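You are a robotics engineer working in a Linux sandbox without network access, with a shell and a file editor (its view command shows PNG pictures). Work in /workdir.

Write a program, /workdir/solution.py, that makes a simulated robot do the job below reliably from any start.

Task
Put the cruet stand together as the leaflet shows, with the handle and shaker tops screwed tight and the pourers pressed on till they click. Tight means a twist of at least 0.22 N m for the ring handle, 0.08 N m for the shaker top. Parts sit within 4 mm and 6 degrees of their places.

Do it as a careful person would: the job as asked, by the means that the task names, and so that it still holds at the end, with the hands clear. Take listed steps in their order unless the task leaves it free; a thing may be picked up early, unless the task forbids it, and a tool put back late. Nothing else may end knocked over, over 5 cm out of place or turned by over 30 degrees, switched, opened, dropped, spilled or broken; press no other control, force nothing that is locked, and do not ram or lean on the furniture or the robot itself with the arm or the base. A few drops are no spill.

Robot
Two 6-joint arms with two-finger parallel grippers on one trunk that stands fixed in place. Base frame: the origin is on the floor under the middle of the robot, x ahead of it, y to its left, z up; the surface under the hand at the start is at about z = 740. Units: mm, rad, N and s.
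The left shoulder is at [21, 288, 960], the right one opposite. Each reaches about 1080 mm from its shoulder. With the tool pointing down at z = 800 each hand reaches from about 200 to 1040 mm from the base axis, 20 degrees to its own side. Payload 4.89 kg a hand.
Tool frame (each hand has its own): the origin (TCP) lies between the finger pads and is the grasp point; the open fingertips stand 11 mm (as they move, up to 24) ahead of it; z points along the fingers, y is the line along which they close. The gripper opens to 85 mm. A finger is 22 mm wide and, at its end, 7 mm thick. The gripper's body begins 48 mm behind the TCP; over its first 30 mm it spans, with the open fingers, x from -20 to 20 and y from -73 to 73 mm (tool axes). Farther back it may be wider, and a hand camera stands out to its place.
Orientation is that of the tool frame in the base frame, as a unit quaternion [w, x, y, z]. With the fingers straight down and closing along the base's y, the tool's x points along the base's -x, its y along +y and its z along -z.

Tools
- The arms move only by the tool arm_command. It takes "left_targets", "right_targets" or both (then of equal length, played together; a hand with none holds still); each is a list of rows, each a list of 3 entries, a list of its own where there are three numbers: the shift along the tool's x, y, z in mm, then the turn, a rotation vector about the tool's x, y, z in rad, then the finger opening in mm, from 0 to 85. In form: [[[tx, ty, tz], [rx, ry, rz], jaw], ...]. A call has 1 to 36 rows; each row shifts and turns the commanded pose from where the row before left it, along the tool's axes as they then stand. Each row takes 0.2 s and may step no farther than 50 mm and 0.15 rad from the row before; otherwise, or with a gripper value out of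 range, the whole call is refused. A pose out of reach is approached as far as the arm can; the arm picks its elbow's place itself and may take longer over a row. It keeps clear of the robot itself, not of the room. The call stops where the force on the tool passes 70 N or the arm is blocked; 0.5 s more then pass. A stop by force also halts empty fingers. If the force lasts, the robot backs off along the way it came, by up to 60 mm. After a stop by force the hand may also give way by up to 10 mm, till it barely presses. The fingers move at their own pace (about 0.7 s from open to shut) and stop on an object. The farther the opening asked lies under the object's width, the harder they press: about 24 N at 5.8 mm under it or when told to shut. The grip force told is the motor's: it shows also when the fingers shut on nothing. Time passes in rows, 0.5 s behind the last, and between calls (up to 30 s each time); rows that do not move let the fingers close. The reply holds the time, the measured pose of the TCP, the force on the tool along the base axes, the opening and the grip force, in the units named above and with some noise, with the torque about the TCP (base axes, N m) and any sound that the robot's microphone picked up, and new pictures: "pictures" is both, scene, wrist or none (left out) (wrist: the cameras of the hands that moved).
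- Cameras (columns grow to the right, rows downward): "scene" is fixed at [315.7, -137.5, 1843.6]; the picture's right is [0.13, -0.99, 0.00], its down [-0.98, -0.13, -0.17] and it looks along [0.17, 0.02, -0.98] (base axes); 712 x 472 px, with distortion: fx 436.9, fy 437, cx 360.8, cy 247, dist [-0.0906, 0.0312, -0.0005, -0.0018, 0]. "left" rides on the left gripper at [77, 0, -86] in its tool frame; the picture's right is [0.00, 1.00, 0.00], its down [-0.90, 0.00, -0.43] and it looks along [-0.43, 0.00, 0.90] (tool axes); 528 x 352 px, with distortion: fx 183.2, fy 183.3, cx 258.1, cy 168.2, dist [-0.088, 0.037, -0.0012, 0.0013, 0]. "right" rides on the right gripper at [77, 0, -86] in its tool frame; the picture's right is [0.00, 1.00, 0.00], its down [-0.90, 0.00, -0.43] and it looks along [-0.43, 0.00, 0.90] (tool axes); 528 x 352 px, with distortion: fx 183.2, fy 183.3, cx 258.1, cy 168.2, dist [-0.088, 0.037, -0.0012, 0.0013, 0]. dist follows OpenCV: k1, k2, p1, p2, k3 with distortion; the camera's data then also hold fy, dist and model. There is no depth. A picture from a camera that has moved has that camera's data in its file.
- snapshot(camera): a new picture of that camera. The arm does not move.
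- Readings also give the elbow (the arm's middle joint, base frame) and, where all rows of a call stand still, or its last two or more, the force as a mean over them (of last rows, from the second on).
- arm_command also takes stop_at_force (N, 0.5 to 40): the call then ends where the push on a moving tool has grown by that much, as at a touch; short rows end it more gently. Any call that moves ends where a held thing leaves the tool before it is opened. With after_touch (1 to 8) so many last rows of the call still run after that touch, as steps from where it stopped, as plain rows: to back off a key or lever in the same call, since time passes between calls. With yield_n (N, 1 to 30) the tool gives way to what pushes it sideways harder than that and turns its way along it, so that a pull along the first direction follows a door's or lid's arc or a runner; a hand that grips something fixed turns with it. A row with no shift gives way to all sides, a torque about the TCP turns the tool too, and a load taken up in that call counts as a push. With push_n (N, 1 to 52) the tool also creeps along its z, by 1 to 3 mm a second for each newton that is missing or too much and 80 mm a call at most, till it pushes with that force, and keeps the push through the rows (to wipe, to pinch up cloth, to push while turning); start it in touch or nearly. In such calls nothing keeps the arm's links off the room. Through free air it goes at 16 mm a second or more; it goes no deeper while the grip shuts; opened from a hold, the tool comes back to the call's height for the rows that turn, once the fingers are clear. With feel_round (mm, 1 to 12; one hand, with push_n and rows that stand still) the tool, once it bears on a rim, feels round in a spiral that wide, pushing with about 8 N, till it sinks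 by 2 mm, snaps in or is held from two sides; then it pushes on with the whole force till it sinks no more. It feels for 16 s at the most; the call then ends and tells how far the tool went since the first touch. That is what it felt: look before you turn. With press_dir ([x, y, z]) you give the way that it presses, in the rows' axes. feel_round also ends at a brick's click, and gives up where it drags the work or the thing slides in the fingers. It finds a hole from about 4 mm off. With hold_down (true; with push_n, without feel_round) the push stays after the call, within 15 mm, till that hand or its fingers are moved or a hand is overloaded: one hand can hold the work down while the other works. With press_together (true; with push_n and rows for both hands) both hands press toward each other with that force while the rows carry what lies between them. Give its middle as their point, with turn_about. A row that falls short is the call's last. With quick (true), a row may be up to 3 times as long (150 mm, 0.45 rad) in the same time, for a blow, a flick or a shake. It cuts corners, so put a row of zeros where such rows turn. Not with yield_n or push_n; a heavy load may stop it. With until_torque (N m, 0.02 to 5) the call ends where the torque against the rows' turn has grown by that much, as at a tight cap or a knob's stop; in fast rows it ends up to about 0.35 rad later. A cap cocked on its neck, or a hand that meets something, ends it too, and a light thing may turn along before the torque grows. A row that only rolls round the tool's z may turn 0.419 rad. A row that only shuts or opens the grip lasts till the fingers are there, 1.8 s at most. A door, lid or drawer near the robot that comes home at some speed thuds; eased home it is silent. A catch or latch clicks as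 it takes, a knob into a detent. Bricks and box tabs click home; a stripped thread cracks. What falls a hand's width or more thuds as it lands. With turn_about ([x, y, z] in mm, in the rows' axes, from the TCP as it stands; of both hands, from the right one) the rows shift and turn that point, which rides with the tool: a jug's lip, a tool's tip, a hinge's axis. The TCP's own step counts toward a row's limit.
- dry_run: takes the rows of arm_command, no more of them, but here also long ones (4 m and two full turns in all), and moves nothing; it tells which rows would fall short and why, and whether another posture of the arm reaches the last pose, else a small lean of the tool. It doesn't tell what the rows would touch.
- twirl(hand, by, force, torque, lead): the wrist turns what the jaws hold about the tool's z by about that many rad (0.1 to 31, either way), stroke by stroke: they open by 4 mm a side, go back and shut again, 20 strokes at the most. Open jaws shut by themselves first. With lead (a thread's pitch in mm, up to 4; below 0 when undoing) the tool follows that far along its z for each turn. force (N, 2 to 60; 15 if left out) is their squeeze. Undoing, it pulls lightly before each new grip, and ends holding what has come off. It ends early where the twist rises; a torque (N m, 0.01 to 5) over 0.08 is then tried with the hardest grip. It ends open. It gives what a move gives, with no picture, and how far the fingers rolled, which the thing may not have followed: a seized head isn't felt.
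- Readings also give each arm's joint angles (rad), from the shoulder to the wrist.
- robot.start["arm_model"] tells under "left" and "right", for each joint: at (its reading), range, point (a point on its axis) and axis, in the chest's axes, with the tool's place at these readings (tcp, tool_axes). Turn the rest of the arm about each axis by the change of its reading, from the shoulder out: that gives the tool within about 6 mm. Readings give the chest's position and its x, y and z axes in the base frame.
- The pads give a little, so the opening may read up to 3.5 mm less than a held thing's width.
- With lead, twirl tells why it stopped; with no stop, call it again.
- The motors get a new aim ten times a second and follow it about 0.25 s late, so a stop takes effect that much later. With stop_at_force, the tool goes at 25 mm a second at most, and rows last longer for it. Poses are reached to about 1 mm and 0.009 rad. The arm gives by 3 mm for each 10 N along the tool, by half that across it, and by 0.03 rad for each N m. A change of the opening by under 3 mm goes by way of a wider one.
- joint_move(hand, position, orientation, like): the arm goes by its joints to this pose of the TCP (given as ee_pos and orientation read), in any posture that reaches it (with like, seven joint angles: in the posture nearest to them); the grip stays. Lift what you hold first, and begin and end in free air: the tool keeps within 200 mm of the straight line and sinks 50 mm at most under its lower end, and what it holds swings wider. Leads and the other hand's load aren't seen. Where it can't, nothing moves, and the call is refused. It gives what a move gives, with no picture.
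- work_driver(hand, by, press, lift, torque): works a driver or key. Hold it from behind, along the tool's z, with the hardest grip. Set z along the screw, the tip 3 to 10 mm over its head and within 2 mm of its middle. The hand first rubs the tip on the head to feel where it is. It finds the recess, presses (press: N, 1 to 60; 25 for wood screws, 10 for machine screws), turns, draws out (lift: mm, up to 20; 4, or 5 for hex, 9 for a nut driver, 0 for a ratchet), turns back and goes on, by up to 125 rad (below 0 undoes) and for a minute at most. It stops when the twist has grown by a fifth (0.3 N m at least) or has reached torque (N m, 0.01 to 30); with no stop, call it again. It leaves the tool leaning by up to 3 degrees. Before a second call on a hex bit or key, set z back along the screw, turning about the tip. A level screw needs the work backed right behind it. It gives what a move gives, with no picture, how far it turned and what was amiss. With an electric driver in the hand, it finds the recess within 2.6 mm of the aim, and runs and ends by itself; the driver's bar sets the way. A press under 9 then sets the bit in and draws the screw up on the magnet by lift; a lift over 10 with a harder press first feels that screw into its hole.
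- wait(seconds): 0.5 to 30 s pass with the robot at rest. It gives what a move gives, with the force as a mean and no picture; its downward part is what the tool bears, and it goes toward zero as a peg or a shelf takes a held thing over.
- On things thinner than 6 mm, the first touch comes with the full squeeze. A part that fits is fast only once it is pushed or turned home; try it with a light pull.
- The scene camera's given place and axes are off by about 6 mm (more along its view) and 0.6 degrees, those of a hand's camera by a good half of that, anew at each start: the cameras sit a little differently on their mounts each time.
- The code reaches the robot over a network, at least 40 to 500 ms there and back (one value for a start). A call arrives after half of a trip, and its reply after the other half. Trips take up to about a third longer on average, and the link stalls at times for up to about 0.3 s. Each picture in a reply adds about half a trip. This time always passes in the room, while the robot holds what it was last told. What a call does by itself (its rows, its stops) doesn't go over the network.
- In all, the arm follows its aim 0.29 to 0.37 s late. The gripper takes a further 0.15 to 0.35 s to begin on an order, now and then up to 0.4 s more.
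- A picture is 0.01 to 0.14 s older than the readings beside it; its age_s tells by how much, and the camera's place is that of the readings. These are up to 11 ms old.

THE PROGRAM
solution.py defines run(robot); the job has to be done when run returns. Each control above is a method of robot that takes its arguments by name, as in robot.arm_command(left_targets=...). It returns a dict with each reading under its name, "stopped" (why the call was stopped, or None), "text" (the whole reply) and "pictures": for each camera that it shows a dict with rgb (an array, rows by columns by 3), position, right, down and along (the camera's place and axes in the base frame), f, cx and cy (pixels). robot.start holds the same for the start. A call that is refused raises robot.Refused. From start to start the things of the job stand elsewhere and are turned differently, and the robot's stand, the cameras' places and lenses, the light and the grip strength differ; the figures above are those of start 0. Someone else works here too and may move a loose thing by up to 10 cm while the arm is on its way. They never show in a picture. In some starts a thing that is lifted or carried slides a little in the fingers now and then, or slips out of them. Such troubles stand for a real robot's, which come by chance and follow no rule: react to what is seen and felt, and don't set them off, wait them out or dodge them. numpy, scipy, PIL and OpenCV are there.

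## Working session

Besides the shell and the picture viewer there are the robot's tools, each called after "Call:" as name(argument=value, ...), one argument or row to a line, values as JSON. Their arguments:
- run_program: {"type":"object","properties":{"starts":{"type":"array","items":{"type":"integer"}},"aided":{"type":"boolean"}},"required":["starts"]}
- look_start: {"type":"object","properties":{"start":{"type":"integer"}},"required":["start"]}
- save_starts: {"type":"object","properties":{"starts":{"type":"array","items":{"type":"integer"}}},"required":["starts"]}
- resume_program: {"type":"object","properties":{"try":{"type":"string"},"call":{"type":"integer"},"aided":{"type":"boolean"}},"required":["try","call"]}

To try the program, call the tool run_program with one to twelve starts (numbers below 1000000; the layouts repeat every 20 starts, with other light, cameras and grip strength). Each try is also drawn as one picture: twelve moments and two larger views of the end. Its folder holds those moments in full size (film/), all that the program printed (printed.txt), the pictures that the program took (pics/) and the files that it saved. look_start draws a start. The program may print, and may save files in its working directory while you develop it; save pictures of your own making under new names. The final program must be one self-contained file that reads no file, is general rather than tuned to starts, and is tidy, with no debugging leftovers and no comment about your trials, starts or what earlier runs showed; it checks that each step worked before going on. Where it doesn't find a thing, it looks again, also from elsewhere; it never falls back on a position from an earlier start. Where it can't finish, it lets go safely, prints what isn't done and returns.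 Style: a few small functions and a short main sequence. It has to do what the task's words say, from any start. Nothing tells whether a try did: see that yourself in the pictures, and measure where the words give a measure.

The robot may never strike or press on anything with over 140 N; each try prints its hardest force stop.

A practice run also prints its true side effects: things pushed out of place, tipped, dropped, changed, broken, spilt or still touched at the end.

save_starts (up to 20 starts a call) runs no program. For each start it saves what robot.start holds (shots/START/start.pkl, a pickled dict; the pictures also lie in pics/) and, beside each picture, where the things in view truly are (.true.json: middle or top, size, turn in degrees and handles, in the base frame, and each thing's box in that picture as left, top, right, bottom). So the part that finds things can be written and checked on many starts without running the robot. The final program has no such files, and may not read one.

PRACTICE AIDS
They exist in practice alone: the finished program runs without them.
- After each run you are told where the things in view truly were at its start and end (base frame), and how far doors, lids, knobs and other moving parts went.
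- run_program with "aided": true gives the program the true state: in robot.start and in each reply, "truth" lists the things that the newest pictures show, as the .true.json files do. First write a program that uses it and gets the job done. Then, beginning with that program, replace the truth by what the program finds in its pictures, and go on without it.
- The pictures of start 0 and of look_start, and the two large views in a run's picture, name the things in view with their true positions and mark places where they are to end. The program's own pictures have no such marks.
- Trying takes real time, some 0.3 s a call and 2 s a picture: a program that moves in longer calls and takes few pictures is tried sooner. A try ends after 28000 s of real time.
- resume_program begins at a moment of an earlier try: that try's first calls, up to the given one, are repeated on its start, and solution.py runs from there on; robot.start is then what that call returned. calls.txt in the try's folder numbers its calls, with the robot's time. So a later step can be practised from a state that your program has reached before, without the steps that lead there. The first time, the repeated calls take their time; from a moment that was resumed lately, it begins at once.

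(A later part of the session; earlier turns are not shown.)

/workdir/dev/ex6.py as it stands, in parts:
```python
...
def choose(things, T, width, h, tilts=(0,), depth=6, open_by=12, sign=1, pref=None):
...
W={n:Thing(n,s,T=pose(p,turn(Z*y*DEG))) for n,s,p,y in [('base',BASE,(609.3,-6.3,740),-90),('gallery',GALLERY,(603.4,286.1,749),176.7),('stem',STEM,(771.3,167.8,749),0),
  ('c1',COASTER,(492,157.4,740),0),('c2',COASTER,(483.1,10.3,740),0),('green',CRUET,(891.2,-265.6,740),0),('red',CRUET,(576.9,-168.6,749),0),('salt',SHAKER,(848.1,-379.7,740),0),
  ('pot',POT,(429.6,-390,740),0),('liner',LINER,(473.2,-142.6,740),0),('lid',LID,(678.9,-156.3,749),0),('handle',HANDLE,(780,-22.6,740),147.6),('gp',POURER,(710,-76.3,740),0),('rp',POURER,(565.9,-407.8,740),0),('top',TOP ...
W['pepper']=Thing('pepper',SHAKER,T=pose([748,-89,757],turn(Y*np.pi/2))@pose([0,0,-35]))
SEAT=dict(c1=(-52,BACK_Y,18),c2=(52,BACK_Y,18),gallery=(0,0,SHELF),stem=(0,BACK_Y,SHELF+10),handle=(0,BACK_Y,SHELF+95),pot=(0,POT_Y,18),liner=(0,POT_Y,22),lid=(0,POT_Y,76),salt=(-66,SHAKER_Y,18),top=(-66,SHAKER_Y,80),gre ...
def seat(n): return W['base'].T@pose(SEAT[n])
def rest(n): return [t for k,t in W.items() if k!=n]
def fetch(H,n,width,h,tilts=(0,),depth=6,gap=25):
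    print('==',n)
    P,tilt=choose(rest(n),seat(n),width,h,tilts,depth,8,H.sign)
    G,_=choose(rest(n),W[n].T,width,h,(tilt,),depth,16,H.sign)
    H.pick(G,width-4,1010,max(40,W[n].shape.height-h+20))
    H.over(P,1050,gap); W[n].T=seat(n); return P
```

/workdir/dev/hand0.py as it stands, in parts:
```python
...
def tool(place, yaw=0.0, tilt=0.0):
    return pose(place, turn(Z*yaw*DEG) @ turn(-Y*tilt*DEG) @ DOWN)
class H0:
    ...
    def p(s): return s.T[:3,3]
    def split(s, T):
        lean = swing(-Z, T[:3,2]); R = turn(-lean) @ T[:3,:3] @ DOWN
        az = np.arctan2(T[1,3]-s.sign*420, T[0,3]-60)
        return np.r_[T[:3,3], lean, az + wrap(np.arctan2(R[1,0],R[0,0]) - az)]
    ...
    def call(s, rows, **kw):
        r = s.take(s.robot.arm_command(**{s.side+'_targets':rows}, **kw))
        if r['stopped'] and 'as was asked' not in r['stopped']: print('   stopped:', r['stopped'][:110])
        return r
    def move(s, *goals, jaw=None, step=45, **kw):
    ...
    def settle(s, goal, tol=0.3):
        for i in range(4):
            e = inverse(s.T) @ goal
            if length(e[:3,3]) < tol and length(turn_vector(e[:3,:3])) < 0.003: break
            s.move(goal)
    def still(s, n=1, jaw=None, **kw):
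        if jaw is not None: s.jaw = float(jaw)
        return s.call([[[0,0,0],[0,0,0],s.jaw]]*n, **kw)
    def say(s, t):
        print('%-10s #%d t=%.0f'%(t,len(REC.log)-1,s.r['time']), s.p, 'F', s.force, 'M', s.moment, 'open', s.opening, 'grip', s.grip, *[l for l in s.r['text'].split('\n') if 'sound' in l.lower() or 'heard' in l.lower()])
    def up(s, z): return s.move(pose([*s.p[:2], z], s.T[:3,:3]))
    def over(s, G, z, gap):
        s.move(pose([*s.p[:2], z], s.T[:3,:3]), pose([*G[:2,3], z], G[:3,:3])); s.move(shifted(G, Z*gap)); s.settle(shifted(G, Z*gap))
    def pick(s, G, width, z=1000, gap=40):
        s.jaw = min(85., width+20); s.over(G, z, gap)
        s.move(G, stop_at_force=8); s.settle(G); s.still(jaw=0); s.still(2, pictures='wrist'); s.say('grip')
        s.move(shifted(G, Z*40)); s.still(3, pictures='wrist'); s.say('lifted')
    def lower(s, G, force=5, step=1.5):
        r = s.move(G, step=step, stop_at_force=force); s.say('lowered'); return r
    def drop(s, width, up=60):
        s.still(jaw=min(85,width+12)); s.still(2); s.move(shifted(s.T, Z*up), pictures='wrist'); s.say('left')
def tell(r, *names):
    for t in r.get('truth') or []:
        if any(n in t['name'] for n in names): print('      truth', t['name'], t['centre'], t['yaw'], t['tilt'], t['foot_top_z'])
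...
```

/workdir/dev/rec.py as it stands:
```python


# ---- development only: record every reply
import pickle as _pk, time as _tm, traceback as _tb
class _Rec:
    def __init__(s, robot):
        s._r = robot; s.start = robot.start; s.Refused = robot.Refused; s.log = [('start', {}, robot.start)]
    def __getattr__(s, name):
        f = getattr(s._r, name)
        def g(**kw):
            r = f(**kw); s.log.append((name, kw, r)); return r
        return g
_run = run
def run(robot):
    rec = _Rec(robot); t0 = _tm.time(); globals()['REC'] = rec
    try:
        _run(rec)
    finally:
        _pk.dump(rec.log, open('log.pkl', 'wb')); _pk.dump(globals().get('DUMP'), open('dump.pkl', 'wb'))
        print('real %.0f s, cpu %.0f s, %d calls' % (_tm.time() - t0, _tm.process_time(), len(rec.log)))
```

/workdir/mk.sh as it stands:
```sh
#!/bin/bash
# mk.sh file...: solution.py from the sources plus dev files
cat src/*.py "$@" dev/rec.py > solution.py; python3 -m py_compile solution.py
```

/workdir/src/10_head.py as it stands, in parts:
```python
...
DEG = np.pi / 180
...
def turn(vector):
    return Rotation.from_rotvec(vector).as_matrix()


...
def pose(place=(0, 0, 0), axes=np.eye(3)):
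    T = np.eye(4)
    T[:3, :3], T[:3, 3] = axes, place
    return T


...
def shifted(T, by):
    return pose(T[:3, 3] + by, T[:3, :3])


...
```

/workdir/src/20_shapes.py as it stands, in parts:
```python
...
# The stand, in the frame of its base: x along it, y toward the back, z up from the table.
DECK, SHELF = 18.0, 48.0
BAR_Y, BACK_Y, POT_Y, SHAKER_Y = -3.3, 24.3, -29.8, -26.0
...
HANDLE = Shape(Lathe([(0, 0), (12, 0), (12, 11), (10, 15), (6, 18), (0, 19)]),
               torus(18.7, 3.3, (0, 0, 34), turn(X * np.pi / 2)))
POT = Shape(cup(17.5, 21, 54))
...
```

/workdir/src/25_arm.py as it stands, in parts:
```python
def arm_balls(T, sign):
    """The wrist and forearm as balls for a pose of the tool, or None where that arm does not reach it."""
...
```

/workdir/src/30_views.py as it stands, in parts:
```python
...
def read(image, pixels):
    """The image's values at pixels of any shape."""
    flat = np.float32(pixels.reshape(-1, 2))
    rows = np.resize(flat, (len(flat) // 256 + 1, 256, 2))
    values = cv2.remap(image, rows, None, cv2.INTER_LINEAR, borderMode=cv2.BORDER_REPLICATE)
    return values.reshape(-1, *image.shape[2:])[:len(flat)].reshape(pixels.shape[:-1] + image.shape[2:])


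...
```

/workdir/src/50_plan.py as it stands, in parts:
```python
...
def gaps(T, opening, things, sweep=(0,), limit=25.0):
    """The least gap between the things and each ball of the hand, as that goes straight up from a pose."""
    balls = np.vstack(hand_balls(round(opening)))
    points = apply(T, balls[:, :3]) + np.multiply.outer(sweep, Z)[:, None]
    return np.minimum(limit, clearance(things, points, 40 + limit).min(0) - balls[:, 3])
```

```bash
cd /workdir; cat runs/009_start0/printed.txt | cut -c1-150 | sed -n 49,64p; cat > dev/ex9.py <<'E'
def run(robot):
    L,R=H0(robot,'left'),H0(robot,'right')
    for k in range(10):
        L.still(jaw=58); L.call([[[0,0,0],[0,0,-np.pi/8],58]]*8); L.still(jaw=0); L.still(2); L.say('regrip')
        r=L.call([[[0,0,0],[0,0,np.pi/20],0]]*20,push_n=5,until_torque=.3,pictures='wrist'); L.say('turn'); tell(L.r,'handle')
        if r['stopped']: break
    print(r['text'])
    for k in range(6):
        L.call([[[0,0,0],[0,0,.02],0]]); L.still(3); L.say('more')
    L.still(3,pictures='wrist'); tell(L.r,'handle','stem','base')
    L.drop(30,100); tell(L.r,'handle','stem','base')
E
./mk.sh dev/hand0.py dev/ex6.py dev/ex9.py
```

```text
lowered    #112 t=173 [633.9  -6.1 933. ] F [-0.1  0.9 -0.1] M [-0.01  0.02  0.01] open 18.1 grip 23.8
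lowered    #113 t=180 [633.2  -6.3 884.2] F [0.1 0.2 0. ] M [0.01 0.01 0.02] open 18.1 grip 23.5
 rest      #114 t=182 [633.2  -6.3 884.2] F [ 0.9  0.3 -0.1] M [0.01 0.02 0.  ] open 18.1 grip 23.9
lowered    #115 t=183 [633.1  -6.3 884.2] F [-0.2  0.   1.7] M [-0.03  0.   -0.04] open 18.1 grip 23.8
 rest      #116 t=184 [633.2  -6.3 884.2] F [0.6 0.4 0.4] M [ 0.04 -0.07  0.03] open 18.1 grip 23.4
lowered    #117 t=186 [633.2  -6.3 884.2] F [ 0.  -0.8  0. ] M [ 0.01 -0.02 -0.01] open 18.1 grip 24.4
 rest      #118 t=187 [633.2  -6.3 884.2] F [ 0.5 -0.5  0.4] M [-0.03 -0.04  0.01] open 18.1 grip 23.4
left       #121 t=191 [633.5  -6.4 983.4] F [ 0.1 -0.6 -0.4] M [-0.03  0.01  0.  ] open 29.9 grip 0.2
      truth marble cruet base [609.0, -6.0, 816.0] -90.0 0 [740.0, 893.0]
      truth wooden stem [633.0, -6.0, 840.0] 120.0 0 [798.0, 883.0]
grip       #129 t=206 [780.5 -22.7 765.8] F [ 0.1  0.  -0.4] M [ 0.02 -0.01  0.01] open 23.9 grip 23.6
lifted     #131 t=208 [780.5 -23.7 805.2] F [ 0.1 -0.5 -0.7] M [ 0.    0.   -0.01] open 23.9 grip 23.9
over       #137 t=219 [634.3  -6.2 926.3] F [ 0.   0.8 -0.7] M [ 0.01 -0.03  0.01] open 23.9 grip 23.1
lowered    #138 t=223 [634.4  -6.3 917.9] F [-0.6  0.6  0. ] M [ 0.04  0.   -0.03] open 23.9 grip 23.7
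touch      #139 t=224 [634.4  -6.4 918. ] F [0.1 1.6 0.2] M [ 0.03  0.01 -0.01] open 23.9 grip 23.6
      truth wooden stem [633.0, -6.0, 840.0] 120.0 0 [798.0, 883.0]
```

Call:
resume_program(
  try="009_start0",
  call=147,
  aided=true,
)

```text
start 0: the program ran to its end; ended at 357 s after 61 calls; force stops 0; side effects: none; picture: runs/010_start0/film.png
truly, at the start (base frame, mm): marble cruet base middle [609.0, -6.0, 816.0], turned -90.0 degrees; ring gallery middle [603.0, 288.0, 754.0], turned 177.0 degrees; wooden stem middle [771.0, 168.0, 791.0], turned -90.0 degrees; cork coaster middle [483.0, 10.0, 744.0], turned 8.0 degrees; green oil cruet middle [891.0, -266.0, 791.0], turned -26.0 degrees; cork coaster middle [492.0, 157.0, 744.0], turned 7.0 degrees; red vinegar cruet middle [577.0, -169.0, 800.0], turned -162.0 degrees; white salt shaker middle [848.0, -380.0, 775.0], turned -67.0 degrees; black pepper shaker middle [748.0, -89.0, 757.0], turned -179.0 degrees; yellow mustard pot middle [430.0, -390.0, 767.0], turned -39.0 degrees; blue pot liner middle [473.0, -143.0, 772.0], turned -89.0 degrees; yellow pot lid middle [679.0, -156.0, 763.0], turned -118.0 degrees; ring handle middle [780.0, -23.0, 768.0], turned 148.0 degrees; green pourer middle [710.0, -76.0, 760.0], turned -115.0 degrees; red pourer middle [566.0, -408.0, 760.0], turned 43.0 degrees; shaker top middle [531.0, -249.0, 756.0], turned -18.0 degrees
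truly, at the end (base frame, mm): marble cruet base middle [609.0, -6.0, 816.0], turned -90.0 degrees; ring gallery middle [608.0, -6.0, 793.0], turned -91.0 degrees; wooden stem middle [634.0, -6.0, 840.0], turned 47.0 degrees; cork coaster middle [634.0, -59.0, 764.0], turned -112.0 degrees; green oil cruet middle [891.0, -266.0, 791.0], turned -26.0 degrees; cork coaster middle [634.0, 45.0, 764.0], turned 127.0 degrees; red vinegar cruet middle [577.0, -169.0, 800.0], turned -162.0 degrees; white salt shaker middle [848.0, -380.0, 775.0], turned -67.0 degrees; black pepper shaker middle [748.0, -89.0, 757.0], turned -179.0 degrees; yellow mustard pot middle [430.0, -390.0, 767.0], turned -39.0 degrees; blue pot liner middle [473.0, -143.0, 772.0], turned -89.0 degrees; yellow pot lid middle [679.0, -156.0, 763.0], turned -118.0 degrees; ring handle middle [634.0, -6.0, 911.0], turned 9.0 degrees; green pourer middle [710.0, -76.0, 760.0], turned -115.0 degrees; red pourer middle [566.0, -408.0, 760.0], turned 43.0 degrees; shaker top middle [531.0, -249.0, 756.0], turned -18.0 degrees
0.08] open 23.4 grip 23.5
      truth ring handle [634.0, -6.0, 911.0] 24.0 0 [883.0, 939.0]
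regrip     #44 t=336 [635.   -6.5 894. ] F [-0.6  3.8  0.1] M [-0.03  0.11  0.02] open 23.5 grip 24.1
   stopped: stopped in row 3 (left hand): the torque grew by the amount asked; the commanded pose is now the measured one
turn       #45 t=337 [634.8  -6.6 894. ] F [0.6 0.7 0.6] M [ 0.03 -0.02 -0.14] open 23.5 grip 23.1
      truth ring handle [634.0, -6.0, 911.0] 10.0 0 [883.0, 939.0]
time: 337.2
left_ee_pos: [634.8, -6.6, 894.0]
left_orientation: [0.003, 0.182, 0.983, -0.003]
left_force: [0.6, 0.7, 0.6]
left_moment: [0.03, -0.02, -0.14]
left_opening: 23.5
left_finger_force: 23.1
left_joint angles: [0.449, 0.623, 0.0, 1.398, 2.028, 1.566, 0.082]
left_elbow: [279.9, 308.7, 1304.5]
right_ee_pos: [421.0, -399.8, 1078.7]
right_orientation: [0.0, 0.0, 1.0, 0.0]
right_force: [0.8, -0.2, 0.2]
right_moment: [0.01, 0.02, 0.03]
right_opening: 85.3
right_finger_force: 0.0
right_joint angles: [-0.325, -0.372, 0.0, 2.033, 1.66, 1.571, -0.325]
right_elbow: [-84.5, -361.7, 1356.4]
left joints allow a turn about the tool's z of: [3.142, -2.967]
chest position: [0.2, -0.1, 959.9]
chest axes: [[1.0, 0.0, 0.0], [0.0, 1.0, 0.0], [0.0, 0.0, 1.0]]
stopped in row 3 (left hand): the torque grew by the amount asked; the commanded pose is now the measured one
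more       #47 t=340 [634.8  -6.6 894. ] F [0.  0.1 0.4] M [ 0.18 -0.04  0.01] open 23.5 grip 23.7
more       #49 t=342 [634.8  -6.7 893.9] F [-0.8  0.3  1. ] M [-0.04  0.05  0.06] open 23.5 grip 23.6
more       #51 t=344 [634.8  -6.7 893.9] F [ 0.  -0.6 -0.4] M [-0.02 -0.08 -0.01] open 23.5 grip 23.8
more       #53 t=346 [634.7  -6.7 893.9] F [-0.6  1.2  0.7] M [-0.04 -0.03  0.03] open 23.5 grip 23.8
more       #55 t=349 [634.6  -6.6 893.9] F [-0.4  0.2  0.8] M [-0.02  0.29  0.18] open 23.5 grip 24.0
more       #57 t=351 [634.6  -6.6 894. ] F [-0.5 -0.3  0.7] M [0.   0.33 0.24] open 23.5 grip 23.6
      truth marble cruet base [609.0, -6.0, 816.0] -90.0 0 [740.0, 893.0]
      truth wooden stem [634.0, -6.0, 840.0] 47.0 0 [798.0, 883.0]
      truth ring handle [634.0, -6.0, 911.0] 9.0 0 [883.0, 939.0]
left       #61 t=356 [635.   -6.1 993.8] F [-0.1  0.2 -0.9] M [-0.02 -0.02  0.  ] open 41.5 grip 0.0
      truth marble cruet base [609.0, -6.0, 816.0] -90.0 0 [740.0, 893.0]
      truth wooden stem [634.0, -6.0, 840.0] 47.0 0 [798.0, 883.0]
      truth ring handle [634.0, -6.0, 911.0] 9.0 0 [883.0, 939.0]
real 165 s, cpu 2 s, 62 calls
```

```bash
cd /workdir; cat runs/010_start0/printed.txt | cut -c1-150 | head -32
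```

```text
regrip     #4 t=241 [634.5  -6.1 916.7] F [-0.3  2.9  0. ] M [ 0.03 -0.02  0.01] open 23.9 grip 23.2
turn       #5 t=246 [632.6  -5.8 916. ] F [-3.5  4.3  5.7] M [0.07 0.1  0.03] open 23.9 grip 23.8
      truth ring handle [634.0, -6.0, 914.0] 171.0 0 [886.0, 942.0]
regrip     #9 t=253 [634.2  -6.  913.7] F [-0.2  1.2 -0.4] M [0.02 0.03 0.01] open 23.8 grip 23.9
turn       #10 t=258 [633.2  -5.9 913.1] F [-4.3  3.3  4.8] M [0.01 0.1  0.03] open 23.8 grip 23.2
      truth ring handle [634.0, -6.0, 914.0] -8.0 0 [886.0, 942.0]
regrip     #14 t=265 [634.4  -6.1 910.9] F [0.3 2.7 0.1] M [0.05 0.   0.01] open 23.9 grip 23.9
turn       #15 t=270 [633.4  -5.9 910.1] F [-3.9  3.7  5.5] M [0.12 0.08 0.03] open 23.9 grip 24.0
      truth ring handle [634.0, -6.0, 913.0] 173.0 0 [885.0, 941.0]
regrip     #19 t=277 [634.8  -6.3 907.9] F [ 0.1  2.8 -0.3] M [ 0.01 -0.02 -0.03] open 24.2 grip 23.1
turn       #20 t=281 [634.1  -6.1 907.4] F [-0.3  3.3  4.7] M [ 0.04 -0.02  0.03] open 23.8 grip 23.6
      truth ring handle [634.0, -6.0, 913.0] 1.0 0 [885.0, 941.0]
regrip     #24 t=288 [634.7  -6.2 905.4] F [0.4 2.  0. ] M [ 0.05 -0.03  0.03] open 23.2 grip 23.9
turn       #25 t=293 [633.1  -6.  904.8] F [-4.6  4.8  4.6] M [0.06 0.03 0.05] open 23.2 grip 23.9
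      truth ring handle [634.0, -6.0, 912.0] -178.0 0 [884.0, 940.0]
regrip     #29 t=300 [634.8  -6.6 903.2] F [ 0.1  2.8 -0.5] M [ 0.08 -0.01 -0.01] open 23.3 grip 24.2
turn       #30 t=305 [633.   -6.1 902.7] F [-3.9  5.   4.8] M [0.   0.04 0.03] open 23.3 grip 23.6
      truth ring handle [634.0, -6.0, 912.0] 3.0 0 [884.0, 940.0]
regrip     #34 t=312 [634.5  -6.3 900.4] F [1.2 1.6 0.1] M [ 0.08  0.01 -0.04] open 23.3 grip 24.2
turn       #35 t=317 [633.2  -6.  899.9] F [-6.3  5.3  4.2] M [ 0.04 -0.01  0.05] open 23.3 grip 23.9
      truth ring handle [634.0, -6.0, 911.0] -177.0 0 [883.0, 939.0]
regrip     #39 t=324 [634.4  -6.5 897.6] F [ 1.7  2.7 -0.3] M [ 0.05 -0.02  0.03] open 22.8 grip 24.1
turn       #40 t=329 [634.7  -6.2 895.8] F [-2.   5.1  3.9] M [-0.01  0.    0.08] open 23.4 grip 23.5
      truth ring handle [634.0, -6.0, 911.0] 24.0 0 [883.0, 939.0]
regrip     #44 t=336 [635.   -6.5 894. ] F [-0.6  3.8  0.1] M [-0.03  0.11  0.02] open 23.5 grip 24.1
   stopped: stopped in row 3 (left hand): the torque grew by the amount asked; the commanded pose is now the measured one
turn       #45 t=337 [634.8  -6.6 894. ] F [0.6 0.7 0.6] M [ 0.03 -0.02 -0.14] open 23.5 grip 23.1
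      truth ring handle [634.0, -6.0, 911.0] 10.0 0 [883.0, 939.0]
time: 337.2
left_ee_pos: [634.8, -6.6, 894.0]
left_orientation: [0.003, 0.182, 0.983, -0.003]
left_force: [0.6, 0.7, 0.6]
```

```bash
cd /workdir; sed -n '145,149p;180,186p' runs/010_start0/calls.txt; cat > dev/ex9.py <<'E'
def run(robot):
    L,R=H0(robot,'left'),H0(robot,'right')
    L.still(jaw=58); yaw=np.degrees(L.split(L.T)[6]); print(yaw)
    G=tool([633.8,-6.3,883.3+22+24.2],yaw+180); L.move(G); L.settle(G); L.still(jaw=0); L.still(2); L.say('regrip')
    L.call([[[0,0,0],[0,0,.1],0]]*20,until_torque=.3,pictures='wrist'); L.say('turn'); tell(L.r,'handle')
    for k in range(45):
        L.call([[[0,0,0],[0,0,.05],0]]); m=[L.moment[2]]
        for j in range(2): L.still(1); m.append(L.moment[2])
        print(k,'yaw %.1f'%np.degrees(L.split(L.T)[6]),np.array(m),L.opening,L.grip,L.force,L.moment[:2],*[l for l in L.r['text'].split('\n') if not l.startswith(('left','right','time','chest'))])
        if k%5==4: L.still(1,pictures='wrist'); tell(L.r,'handle','base')
        if np.mean(m)>.75: break
    L.drop(30,100); tell(L.r,'handle','stem','base')
E
./mk.sh dev/hand0.py dev/ex6.py dev/ex9.py
```

```text
145 231.1 s arm_command
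146 232.8 s arm_command
147 234.1 s arm_command
148 236.4 s arm_command
149 238.7 s arm_command
180 310.8 s arm_command
181 312.0 s arm_command
182 316.7 s arm_command
183 318.7 s arm_command
184 321.0 s arm_command
185 322.6 s arm_command
186 323.7 s arm_command
```

Call:
resume_program(
  try="010_start0",
  call=182,
  aided=true,
)

```text
start 0: the program ran to its end; ended at 477 s after 156 calls; force stops 0; side effects: none; picture: runs/011_start0/film.png
truly, at the start (base frame, mm): marble cruet base middle [609.0, -6.0, 816.0], turned -90.0 degrees; ring gallery middle [603.0, 288.0, 754.0], turned 177.0 degrees; wooden stem middle [771.0, 168.0, 791.0], turned -90.0 degrees; cork coaster middle [483.0, 10.0, 744.0], turned 8.0 degrees; green oil cruet middle [891.0, -266.0, 791.0], turned -26.0 degrees; cork coaster middle [492.0, 157.0, 744.0], turned 7.0 degrees; red vinegar cruet middle [577.0, -169.0, 800.0], turned -162.0 degrees; white salt shaker middle [848.0, -380.0, 775.0], turned -67.0 degrees; black pepper shaker middle [748.0, -89.0, 757.0], turned -179.0 degrees; yellow mustard pot middle [430.0, -390.0, 767.0], turned -39.0 degrees; blue pot liner middle [473.0, -143.0, 772.0], turned -89.0 degrees; yellow pot lid middle [679.0, -156.0, 763.0], turned -118.0 degrees; ring handle middle [780.0, -23.0, 768.0], turned 148.0 degrees; green pourer middle [710.0, -76.0, 760.0], turned -115.0 degrees; red pourer middle [566.0, -408.0, 760.0], turned 43.0 degrees; shaker top middle [531.0, -249.0, 756.0], turned -18.0 degrees
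truly, at the end (base frame, mm): marble cruet base middle [614.0, -14.0, 816.0], turned -111.0 degrees; ring gallery middle [612.0, -13.0, 793.0], turned -111.0 degrees; wooden stem middle [636.0, -23.0, 840.0], turned 26.0 degrees; cork coaster middle [617.0, -72.0, 764.0], turned -133.0 degrees; green oil cruet middle [891.0, -266.0, 791.0], turned -26.0 degrees; cork coaster middle [654.0, 26.0, 764.0], turned 107.0 degrees; red vinegar cruet middle [577.0, -169.0, 800.0], turned -162.0 degrees; white salt shaker middle [848.0, -380.0, 775.0], turned -67.0 degrees; black pepper shaker middle [748.0, -89.0, 757.0], turned -179.0 degrees; yellow mustard pot middle [430.0, -390.0, 767.0], turned -39.0 degrees; blue pot liner middle [473.0, -143.0, 772.0], turned -89.0 degrees; yellow pot lid middle [679.0, -156.0, 763.0], turned -118.0 degrees; ring handle middle [637.0, -23.0, 911.0], turned -25.0 degrees; green pourer middle [710.0, -76.0, 760.0], turned -115.0 degrees; red pourer middle [566.0, -408.0, 760.0], turned 43.0 degrees; shaker top middle [531.0, -249.0, 756.0], turned -18.0 degrees
 0.5  0.9 -0.2] [-0.02 -0.06]
      truth marble cruet base [609.0, -2.0, 816.0] -101.0 0 [740.0, 893.0]
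      truth ring handle [633.0, -6.0, 911.0] -10.0 0 [883.0, 939.0]
25 yaw -198.6 [0.66 0.52 0.52] 8.4 23.9 [ 0.3 -0.4  0.1] [0.02 0.02]
26 yaw -200.7 [0.54 0.55 0.5 ] 8.4 23.7 [ 1.5 -0.4 -0.3] [-0.02  0.04]
27 yaw -200.7 [0.52 0.49 0.52] 8.0 23.6 [0.3 1.  0.7] [-0.02 -0.03]
28 yaw -200.7 [0.55 0.5  0.53] 7.3 23.2 [1.7 0.7 0.4] [ 0.04 -0.01]
29 yaw -200.9 [0.52 0.5  0.45] 6.7 23.0 [ 2.3  0.9 -0.2] [-0.02 -0.05]
      truth marble cruet base [609.0, -3.0, 816.0] -104.0 0 [740.0, 893.0]
      truth ring handle [632.0, -9.0, 911.0] -18.0 0 [883.0, 939.0]
30 yaw -201.2 [0.44 0.43 0.42] 6.6 22.2 [ 3.7  0.9 -0.1] [ 0.   -0.13]
31 yaw -201.7 [0.38 0.32 0.34] 5.8 21.9 [3.9 1.8 0.1] [-0.02 -0.06]
32 yaw -201.9 [0.18 0.22 0.22] 5.3 22.1 [ 5.5  2.4 -0.8] [0.01 0.13]
33 yaw -202.3 [0.16 0.14 0.13] 5.3 21.8 [ 4.3  3.1 -1. ] [-0.05  0.03]
34 yaw -202.3 [0.05 0.09 0.08] 5.3 21.6 [ 5.3  4.8 -0.5] [-0.08 -0.13]
      truth marble cruet base [610.0, -8.0, 818.0] -108.0 1 [740.0, 896.0]
      truth ring handle [631.0, -15.0, 913.0] -22.0 1 [884.0, 941.0]
35 yaw -202.8 [-0.01 -0.06 -0.03] 5.3 22.4 [6.2 4.7 1.4] [-0.11 -0.07]
36 yaw -202.8 [-0.03 -0.05 -0.06] 5.3 21.5 [7.4 4.8 1.5] [-0.14 -0.06]
37 yaw -203.0 [-0.1  -0.05 -0.06] 5.3 21.7 [6.6 4.9 3.5] [-0.14 -0.05]
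38 yaw -203.0 [-0.09 -0.06 -0.07] 5.3 21.9 [6.5 5.5 4. ] [-0.08  0.  ]
39 yaw -203.5 [-0.02 -0.04 -0.02] 5.3 22.1 [6.9 5.3 2.8] [-0.15 -0.08]
      truth marble cruet base [610.0, -11.0, 819.0] -110.0 2 [739.0, 899.0]
      truth ring handle [630.0, -20.0, 915.0] -24.0 2 [886.0, 943.0]
40 yaw -203.5 [-0.09 -0.03 -0.05] 5.3 21.4 [8.9 6.2 5.2] [-0.07 -0.04]
41 yaw -203.7 [-0.03 -0.04 -0.06] 5.3 21.7 [9.  5.9 5.1] [-0.08 -0.06]
42 yaw -204.1 [-0.02  0.   -0.05] 5.3 21.5 [8.1 5.3 4.6] [-0.14 -0.08]
43 yaw -204.1 [-0.08 -0.04 -0.09] 5.3 22.3 [9.6 6.6 6.4] [-0.11  0.02]
44 yaw -204.1 [-0.03 -0.04 -0.04] 5.3 22.1 [9.6 5.8 6.6] [-0.1  -0.06]
      truth marble cruet base [609.0, -14.0, 821.0] -110.0 3 [739.0, 903.0]
      truth ring handle [628.0, -24.0, 916.0] -25.0 3 [887.0, 945.0]
left       #156 t=477 [ 623.   -26.8 1030.2] F [0.2 0.3 0.1] M [0.01 0.02 0.02] open 42.0 grip 0.0
      truth marble cruet base [614.0, -14.0, 816.0] -111.0 0 [740.0, 893.0]
      truth wooden stem [636.0, -23.0, 840.0] 26.0 0 [798.0, 883.0]
      truth ring handle [637.0, -23.0, 911.0] -25.0 0 [883.0, 939.0]
real 216 s, cpu 2 s, 157 calls
```

```bash
cd /workdir; cat runs/011_start0/printed.txt | cut -c1-150 | head -42
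```

```text
-190.44072327722444
regrip     #8 t=330 [634.1  -6.2 929.3] F [0.1 1.1 0.3] M [ 0.02  0.   -0.08] open 5.5 grip 21.9
turn       #9 t=336 [633.9  -6.1 928.5] F [ 0.4  0.  -2.8] M [ 0.01 -0.02  0.  ] open 5.5 grip 22.0
      truth ring handle [634.0, -6.0, 911.0] 55.0 0 [883.0, 939.0]
0 yaw -127.7 [0.07 0.06 0.03] 5.5 21.7 [-0.5  0.  -2.2] [-0.01 -0.04]
1 yaw -130.7 [0.1  0.04 0.05] 5.5 21.6 [ 0.  -0.1 -3.2] [0.02 0.  ]
2 yaw -133.6 [0.08 0.06 0.02] 5.5 21.6 [ 0.9  0.3 -3.2] [0.02 0.  ]
3 yaw -136.4 [0.07 0.06 0.02] 5.5 21.7 [ 0.1  0.1 -3.5] [ 0.01 -0.03]
4 yaw -139.4 [0.13 0.08 0.05] 5.5 21.6 [-0.9  0.3 -3.3] [ 0.02 -0.03]
      truth marble cruet base [609.0, -6.0, 816.0] -90.0 0 [740.0, 893.0]
      truth ring handle [634.0, -6.0, 911.0] 41.0 0 [883.0, 939.0]
5 yaw -142.0 [0.09 0.09 0.05] 5.5 21.7 [-0.1 -0.1 -3. ] [-0.03  0.02]
6 yaw -145.1 [0.15 0.11 0.03] 5.5 20.9 [-0.6  0.3 -2.2] [ 0.01 -0.02]
7 yaw -147.8 [0.16 0.07 0.08] 5.5 22.8 [-0.7 -0.4 -2.7] [ 0.   -0.03]
8 yaw -150.8 [0.19 0.11 0.09] 5.5 22.0 [-0.7 -0.3 -3.1] [0. 0.]
9 yaw -153.5 [0.23 0.11 0.12] 5.5 20.8 [-0.6 -0.1 -3.4] [0.03 0.01]
      truth marble cruet base [609.0, -6.0, 816.0] -90.0 0 [740.0, 893.0]
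      truth ring handle [634.0, -6.0, 911.0] 27.0 0 [883.0, 939.0]
10 yaw -156.3 [0.25 0.18 0.13] 5.5 22.4 [-0.6  0.2 -3.5] [ 0.   -0.01]
11 yaw -159.1 [0.26 0.17 0.17] 5.5 22.5 [-0.7  1.  -2.1] [0.01 0.02]
12 yaw -161.8 [0.27 0.2  0.25] 5.4 21.9 [-0.2  0.2 -3. ] [-0.01  0.04]
13 yaw -164.7 [0.35 0.28 0.23] 6.1 21.5 [-0.4 -0.4 -3.7] [-0.06  0.  ]
14 yaw -167.4 [0.38 0.31 0.27] 6.1 21.9 [ 0.6  0.1 -3.6] [0.   0.04]
      truth marble cruet base [609.0, -6.0, 816.0] -90.0 0 [740.0, 893.0]
      truth ring handle [634.0, -6.0, 911.0] 14.0 0 [883.0, 939.0]
15 yaw -170.4 [0.42 0.4  0.33] 6.2 22.2 [-0.6  0.5 -1.6] [ 0.03 -0.1 ]
16 yaw -173.0 [0.54 0.42 0.43] 6.5 22.0 [ 0.9 -0.3 -3.3] [ 0.02 -0.01]
17 yaw -175.8 [0.48 0.44 0.44] 6.2 23.5 [ 0.2 -0.7 -3.3] [-0.03  0.06]
18 yaw -178.7 [0.44 0.41 0.4 ] 6.2 22.2 [-2.  -1.7 -3.2] [-0.03 -0.01]
19 yaw -181.7 [0.44 0.42 0.43] 6.4 22.4 [-1.3 -0.6 -1.9] [-0.02  0.03]
      truth marble cruet base [609.0, -4.0, 816.0] -95.0 0 [740.0, 893.0]
      truth ring handle [633.0, -6.0, 911.0] 1.0 0 [883.0, 939.0]
20 yaw -184.4 [0.49 0.44 0.4 ] 6.7 22.9 [-1.7 -1.7 -2. ] [-0.02  0.08]
21 yaw -187.2 [0.56 0.51 0.52] 7.0 23.1 [ 0.2 -0.5 -0.1] [ 0.02 -0.04]
22 yaw -189.9 [0.58 0.51 0.54] 7.6 23.8 [-0.4  0.  -0.1] [-0.01 -0.02]
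23 yaw -193.0 [0.53 0.5  0.47] 6.7 23.5 [-3.3 -0.8 -1.8] [0.01 0.  ]
24 yaw -195.6 [0.57 0.53 0.51] 7.7 23.7 [ 0.5  0.9 -0.2] [-0.02 -0.06]
      truth marble cruet base [609.0, -2.0, 816.0] -101.0 0 [740.0, 893.0]
      truth ring handle [633.0, -6.0, 911.0] -10.0 0 [883.0, 939.0]
25 yaw -198.6 [0.66 0.52 0.52] 8.4 23.9 [ 0.3 -0.4  0.1] [0.02 0.02]
26 yaw -200.7 [0.54 0.55 0.5 ] 8.4 23.7 [ 1.5 -0.4 -0.3] [-0.02  0.04]
27 yaw -200.7 [0.52 0.49 0.52] 8.0 23.6 [0.3 1.  0.7] [-0.02 -0.03]
```

```bash
cd /workdir; sed -i 's/18.0, 48.0/20.0, 48.0/; s/torus(18.7, 3.3,/torus(19, 3,/' src/20_shapes.py; python3 - <<'E'
s=open('dev/ex6.py').read()
import re
a=s.index('SEAT=dict'); b=s.index('\n',a)
s=s[:a]+"SEAT=dict(c1=(-52,BACK_Y,20),c2=(52,BACK_Y,20),gallery=(0,0,SHELF),stem=(0,BACK_Y,SHELF+10),handle=(0,BACK_Y,SHELF+95),pot=(0,POT_Y,20),liner=(0,POT_Y,24),lid=(0,POT_Y,76),salt=(-66,SHAKER_Y,20),top=(-66,SHAKER_Y,80),green=(-52,BACK_Y,29),red=(52,BACK_Y,29),gp=(-52,BACK_Y,119),rp=(52,BACK_Y,119))"+s[b:]
s=s.replace("H.over(P,1050,gap)","H.over(P,1080,gap)").replace("H.pick(G,width-4,1010,","H.pick(G,width-4,1060,")
s+='''
def down_to(H,G,force=8):
    for k in range(2):
        r=H.lower(G,force,1.5)
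        if not r['stopped']: break
        H.still(3); H.say(' rest')
def placed(*names):
    for n in names: W[n].T=seat(n)
    W['handle'].T=pose(seat('handle')[:3,3],turn(Z*9*DEG))
'''
open('dev/ex6.py','w').write(s)
E
cat > dev/ex10.py <<'E'
def run(robot):
    L,R=H0(robot,'left'),H0(robot,'right')
    placed('c1','c2','gallery','stem')
    L.up(1080); L.move(tool([420,400,1080]))
    T=(0,-8,-15,8,15)
    P=fetch(R,'pot',42,39,T,6,45); down_to(R,shifted(P,-Z*3)); R.drop(40,150); tell(R.r,'pot')
    P=fetch(R,'liner',33,52,T,5,58); down_to(R,shifted(P,-Z*5)); R.drop(33,150); tell(R.r,'pot')
    P=fetch(R,'lid',42,2,(0,),5,20); down_to(R,shifted(P,-Z*8)); R.drop(42,150); tell(R.r,'pot')
    P=fetch(R,'salt',34,42,T,8,45); down_to(R,shifted(P,-Z*3)); R.drop(34,150); tell(R.r,'salt')
    P=fetch(R,'top',35,2,(0,),5,18); R.lower(shifted(P,-Z*3),3,.7); R.still(3,pictures='wrist'); R.say('touch'); tell(R.r,'salt','top')
E
./mk.sh dev/hand0.py dev/ex6.py dev/ex10.py; python3 -c "
exec(open('dev/tools.py').read()); exec(open('dev/hand0.py').read()); exec(open('dev/ex6.py').read())
placed('c1','c2','gallery','stem'); T=(0,-8,-15,8,15)
for n,w,h,t,d in [('pot',42,39,T,6),('liner',33,52,T,5),('lid',42,2,(0,),5),('lid',42,2,T,5),('lid',14,18,(0,),5),('salt',34,42,T,8),('top',35,2,(0,),5),('green',46,42,T,8),('gp',27,2,(0,),5)]:
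  print(n); choose(rest(n),seat(n),w,h,t,d,8,-1); placed(n)
"
```

```text
pot
   chose [  3.31 225.    15.  ] body 8.689498304989922
liner
   chose [  2.77 240.     8.  ] body 9.555787092600394
lid
   chose [  2.07 255.     0.  ] body 2.066000575712142
lid
   chose [  5.15 225.    15.  ] body 14.513411750882646
lid
   chose [  5.61 270.     0.  ] body 7.010875028171647
salt
   chose [  6.26 165.     0.  ] body 25.0
top
   chose [  4.59 165.     0.  ] body 25.0
green
   chose [ 11.38  45.   -15.  ] body 12.272264959329728
gp
   chose [7.29 0.   0.  ] body 25.0
```

```bash
cd /workdir; sed -i "s/P=fetch(R,'lid',42,2,(0,),5,20); down_to(R,shifted(P,-Z\*8)); R.drop(42,150)/P=fetch(R,'lid',14,18,(0,),5,20); down_to(R,shifted(P,-Z*8)); R.drop(14,150)/" dev/ex10.py; ./mk.sh dev/hand0.py dev/ex6.py dev/ex10.py; tail -2 runs/010_start0/calls.txt
```

```text
207 355.1 s arm_command
208 356.4 s arm_command
```

Call:
resume_program(
  try="010_start0",
  call=208,
  aided=true,
)

```text
start 0: the program ran to its end; ended at 591 s after 135 calls; force stops 0; side effects: cruet salt top is still touched; picture: runs/012_start0/film.png
truly, at the start (base frame, mm): marble cruet base middle [609.0, -6.0, 816.0], turned -90.0 degrees; ring gallery middle [603.0, 288.0, 754.0], turned 177.0 degrees; wooden stem middle [771.0, 168.0, 791.0], turned -90.0 degrees; cork coaster middle [483.0, 10.0, 744.0], turned 8.0 degrees; green oil cruet middle [891.0, -266.0, 791.0], turned -26.0 degrees; cork coaster middle [492.0, 157.0, 744.0], turned 7.0 degrees; red vinegar cruet middle [577.0, -169.0, 800.0], turned -162.0 degrees; white salt shaker middle [848.0, -380.0, 775.0], turned -67.0 degrees; black pepper shaker middle [748.0, -89.0, 757.0], turned -179.0 degrees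; yellow mustard pot middle [430.0, -390.0, 767.0], turned -39.0 degrees; blue pot liner middle [473.0, -143.0, 772.0], turned -89.0 degrees; yellow pot lid middle [679.0, -156.0, 763.0], turned -118.0 degrees; ring handle middle [780.0, -23.0, 768.0], turned 148.0 degrees; green pourer middle [710.0, -76.0, 760.0], turned -115.0 degrees; red pourer middle [566.0, -408.0, 760.0], turned 43.0 degrees; shaker top middle [531.0, -249.0, 756.0], turned -18.0 degrees
truly, at the end (base frame, mm): marble cruet base middle [609.0, -6.0, 816.0], turned -90.0 degrees; ring gallery middle [607.0, -6.0, 793.0], turned -90.0 degrees; wooden stem middle [634.0, -6.0, 840.0], turned 47.0 degrees; cork coaster middle [634.0, -59.0, 764.0], turned -112.0 degrees; green oil cruet middle [891.0, -266.0, 791.0], turned -26.0 degrees; cork coaster middle [634.0, 45.0, 764.0], turned 127.0 degrees; red vinegar cruet middle [577.0, -169.0, 800.0], turned -162.0 degrees; white salt shaker middle [584.0, 60.0, 795.0], turned 7.0 degrees; black pepper shaker middle [748.0, -89.0, 757.0], turned -179.0 degrees; yellow mustard pot middle [579.0, -6.0, 787.0], turned 97.0 degrees; blue pot liner middle [580.0, -6.0, 797.0], turned 61.0 degrees; yellow pot lid middle [580.0, -6.0, 835.0], turned 12.0 degrees; ring handle middle [634.0, -6.0, 911.0], turned 10.0 degrees; green pourer middle [710.0, -76.0, 760.0], turned -115.0 degrees; red pourer middle [566.0, -408.0, 760.0], turned 43.0 degrees; shaker top middle [584.0, 60.0, 834.0], turned 42.0 degrees
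0, -156.0, 763.0] -118.0 0 [749.0, 777.0]
== lid
   chose [  5.61 270.     0.  ] body 7.010875028171647
   chose [25. 45.  0.] body 25.0
grip       #72 t=481 [ 678.6 -155.5  791.3] F [0.3 0.2 0.6] M [-0.04  0.02  0.02] open 14.8 grip 23.0
lifted     #74 t=484 [ 678.7 -156.1  830.5] F [-0.3 -0.1 -0.7] M [-0.02  0.02 -0.01] open 14.8 grip 23.8
lowered    #81 t=498 [580.1  -5.9 862.4] F [ 0.5 -0.6  1.4] M [ 0.01 -0.02  0.01] open 14.6 grip 24.2
 rest      #82 t=499 [580.1  -5.9 862.4] F [-0.2  0.2  0.8] M [ 0.03  0.02 -0.01] open 14.6 grip 23.5
lowered    #83 t=501 [579.8  -5.9 862.4] F [ 0.  -0.6  0.5] M [-0.02 -0.03 -0.01] open 14.6 grip 23.7
 rest      #84 t=502 [579.8  -5.9 862.4] F [0.3 0.4 0.8] M [ 0.   -0.02  0.  ] open 14.6 grip 24.1
left       #87 t=506 [ 580.    -5.1 1012.2] F [-0.1  0.5  0.6] M [ 0.    0.01 -0.01] open 26.4 grip 0.1
      truth yellow mustard pot [579.0, -6.0, 787.0] 97.0 0 [760.0, 814.0]
      truth blue pot liner [580.0, -6.0, 797.0] 61.0 0 [765.0, 829.0]
      truth yellow pot lid [580.0, -6.0, 835.0] 12.0 0 [821.0, 849.0]
== salt
   chose [  6.26 165.     0.  ] body 25.0
   chose [25.  0.  0.] body 25.0
grip       #100 t=529 [ 847.2 -379.3  805.2] F [-0.5  0.4 -0.7] M [0.01 0.05 0.03] open 33.9 grip 23.7
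lifted     #102 t=532 [ 847.7 -379.   844.9] F [-0.1 -0.1 -1.2] M [ 0.01  0.03 -0.01] open 33.9 grip 23.7
lowered    #107 t=547 [583.5  59.1 825.1] F [-0.5 -0.1  0.2] M [-0.02  0.    0.01] open 33.9 grip 23.4
 rest      #108 t=549 [583.5  59.1 825.1] F [-0.8 -0.1  0.1] M [ 0.02 -0.03 -0.05] open 33.9 grip 23.7
lowered    #109 t=550 [583.9  59.6 825.2] F [-1.2 -1.9  6.2] M [-0.02  0.07  0.01] open 33.9 grip 24.0
left       #112 t=555 [583.1  60.4 971.5] F [ 0.   0.2 -0.5] M [0.02 0.04 0.02] open 46.2 grip 0.0
      truth white salt shaker [584.0, 61.0, 795.0] 7.0 0 [760.0, 830.0]
== top
   chose [  4.59 165.     0.  ] body 25.0
   chose [25. 15.  0.] body 25.0
grip       #125 t=573 [ 530.2 -249.2  774.4] F [ 0.6 -0.2  1.3] M [0.02 0.   0.04] open 34.2 grip 24.0
lifted     #127 t=576 [ 532.2 -247.7  814.9] F [0.2 1.  1.3] M [0.02 0.01 0.  ] open 34.2 grip 23.9
lowered    #134 t=590 [583.4  59.7 852.4] F [-0.1  0.   1.1] M [ 0.01  0.02 -0.03] open 34.2 grip 24.0
touch      #135 t=591 [583.4  59.7 852.4] F [-0.3  0.1 -0.9] M [ 0.01  0.05 -0.01] open 34.2 grip 23.3
      truth white salt shaker [584.0, 60.0, 795.0] 7.0 1 [760.0, 830.0]
      truth shaker top [584.0, 60.0, 834.0] 42.0 1 [827.0, 842.0]
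real 186 s, cpu 10 s, 136 calls
```

```bash
cd /workdir; cat runs/012_start0/printed.txt | cut -c1-150 | head -48
```

```text
== pot
   chose [  3.31 225.    15.  ] body 8.689498304989922
   chose [25.  0. 15.] body 25.0
grip       #15 t=378 [ 433.5 -390.3  800.7] F [ 0.2 -0.5 -0.1] M [ 0.04 -0.01  0.  ] open 41.5 grip 23.7
lifted     #17 t=381 [ 433.7 -388.9  840.9] F [-0.1 -0.3 -0.2] M [ 0.03  0.01 -0.01] open 41.5 grip 23.8
lowered    #24 t=400 [576.2  -3.2 822.5] F [-0.8  1.   0.9] M [-0.02  0.    0.01] open 41.5 grip 23.7
 rest      #25 t=402 [576.2  -3.2 822.5] F [ 0.2 -0.1  1.4] M [0.   0.03 0.  ] open 41.5 grip 23.3
lowered    #26 t=403 [576.2  -3.2 822.5] F [0.1 0.  0.4] M [-0.01  0.02  0.03] open 41.5 grip 23.8
 rest      #27 t=404 [576.2  -3.2 822.5] F [-0.3  0.5  0.6] M [-0.01 -0.03  0.03] open 41.5 grip 23.8
left       #30 t=408 [576.   -3.3 972. ] F [-0.2  0.4 -1.1] M [0.   0.02 0.  ] open 52.1 grip 0.1
      truth yellow mustard pot [579.0, -6.0, 787.0] 97.0 0 [760.0, 814.0]
      truth blue pot liner [473.0, -143.0, 772.0] -89.0 0 [740.0, 804.0]
      truth yellow pot lid [679.0, -156.0, 763.0] -118.0 0 [749.0, 777.0]
== liner
   chose [  2.77 240.     8.  ] body 9.555787092600394
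   chose [25.  0.  8.] body 25.0
grip       #43 t=430 [ 475.3 -143.2  815.5] F [-0.6 -0.3  0.3] M [ 0.   -0.03 -0.03] open 32.8 grip 24.1
lifted     #45 t=432 [ 475.5 -143.   855. ] F [ 0.6 -0.4 -1. ] M [ 0.01 -0.03 -0.02] open 32.8 grip 23.6
lowered    #53 t=454 [577.7  -4.7 840.8] F [ 0.8 -0.6  0.4] M [ 0.02 -0.02  0.01] open 32.8 grip 23.8
 rest      #54 t=455 [577.7  -4.7 840.8] F [-0.2 -0.5  0.1] M [ 0.   -0.05  0.  ] open 32.8 grip 24.1
lowered    #55 t=457 [577.8  -4.7 840.8] F [-0.3 -0.4  1.1] M [ 0.   -0.07  0.03] open 32.8 grip 24.2
 rest      #56 t=458 [577.7  -4.6 840.8] F [0.8 1.  0.6] M [ 0.04  0.01 -0.01] open 32.8 grip 23.8
left       #59 t=462 [577.2  -5.3 990. ] F [ 0.8 -0.6  0.4] M [-0.01  0.01 -0.01] open 45.7 grip 0.1
      truth yellow mustard pot [579.0, -6.0, 787.0] 97.0 0 [760.0, 814.0]
      truth blue pot liner [579.0, -6.0, 797.0] 61.0 0 [765.0, 829.0]
      truth yellow pot lid [679.0, -156.0, 763.0] -118.0 0 [749.0, 777.0]
== lid
   chose [  5.61 270.     0.  ] body 7.010875028171647
   chose [25. 45.  0.] body 25.0
grip       #72 t=481 [ 678.6 -155.5  791.3] F [0.3 0.2 0.6] M [-0.04  0.02  0.02] open 14.8 grip 23.0
lifted     #74 t=484 [ 678.7 -156.1  830.5] F [-0.3 -0.1 -0.7] M [-0.02  0.02 -0.01] open 14.8 grip 23.8
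lowered    #81 t=498 [580.1  -5.9 862.4] F [ 0.5 -0.6  1.4] M [ 0.01 -0.02  0.01] open 14.6 grip 24.2
 rest      #82 t=499 [580.1  -5.9 862.4] F [-0.2  0.2  0.8] M [ 0.03  0.02 -0.01] open 14.6 grip 23.5
lowered    #83 t=501 [579.8  -5.9 862.4] F [ 0.  -0.6  0.5] M [-0.02 -0.03 -0.01] open 14.6 grip 23.7
 rest      #84 t=502 [579.8  -5.9 862.4] F [0.3 0.4 0.8] M [ 0.   -0.02  0.  ] open 14.6 grip 24.1
left       #87 t=506 [ 580.    -5.1 1012.2] F [-0.1  0.5  0.6] M [ 0.    0.01 -0.01] open 26.4 grip 0.1
      truth yellow mustard pot [579.0, -6.0, 787.0] 97.0 0 [760.0, 814.0]
      truth blue pot liner [580.0, -6.0, 797.0] 61.0 0 [765.0, 829.0]
      truth yellow pot lid [580.0, -6.0, 835.0] 12.0 0 [821.0, 849.0]
== salt
   chose [  6.26 165.     0.  ] body 25.0
   chose [25.  0.  0.] body 25.0
grip       #100 t=529 [ 847.2 -379.3  805.2] F [-0.5  0.4 -0.7] M [0.01 0.05 0.03] open 33.9 grip 23.7
lifted     #102 t=532 [ 847.7 -379.   844.9] F [-0.1 -0.1 -1.2] M [ 0.01  0.03 -0.01] open 33.9 grip 23.7
lowered    #107 t=547 [583.5  59.1 825.1] F [-0.5 -0.1  0.2] M [-0.02  0.    0.01] open 33.9 grip 23.4
 rest      #108 t=549 [583.5  59.1 825.1] F [-0.8 -0.1  0.1] M [ 0.02 -0.03 -0.05] open 33.9 grip 23.7
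lowered    #109 t=550 [583.9  59.6 825.2] F [-1.2 -1.9  6.2] M [-0.02  0.07  0.01] open 33.9 grip 24.0
left       #112 t=555 [583.1  60.4 971.5] F [ 0.   0.2 -0.5] M [0.02 0.04 0.02] open 46.2 grip 0.0
```

```bash
cd /workdir; cat > dev/ex11.py <<'E'
def run(robot):
    L,R=H0(robot,'left'),H0(robot,'right')
    placed('c1','c2','gallery','stem','pot','liner','lid','salt')
    print([(y,round(gaps(tool([583.4,59.7,847],y),44,[W['handle'],W['stem'],W['lid']]).min()),arm_balls(tool([583.4,59.7,847],y),-1) is not None) for y in range(-180,180,15)])
    for k in range(7):
        for j in range(2):
            r=R.call([[[0,0,0],[0,0,.1],0]]*10,push_n=5,until_torque=.15,pictures='wrist'); R.say('turn'); tell(R.r,'salt','top')
            if r['stopped']: break
        if r['stopped']: break
        z=R.p[2]; R.still(jaw=44); G=tool([583.4,59.7,z],75); R.move(G); R.settle(G); R.still(jaw=0); R.still(2); R.say('regrip')
E
./mk.sh dev/hand0.py dev/ex6.py dev/ex11.py; tail -1 runs/012_start0/calls.txt
```

```text
343 590.8 s arm_command
```

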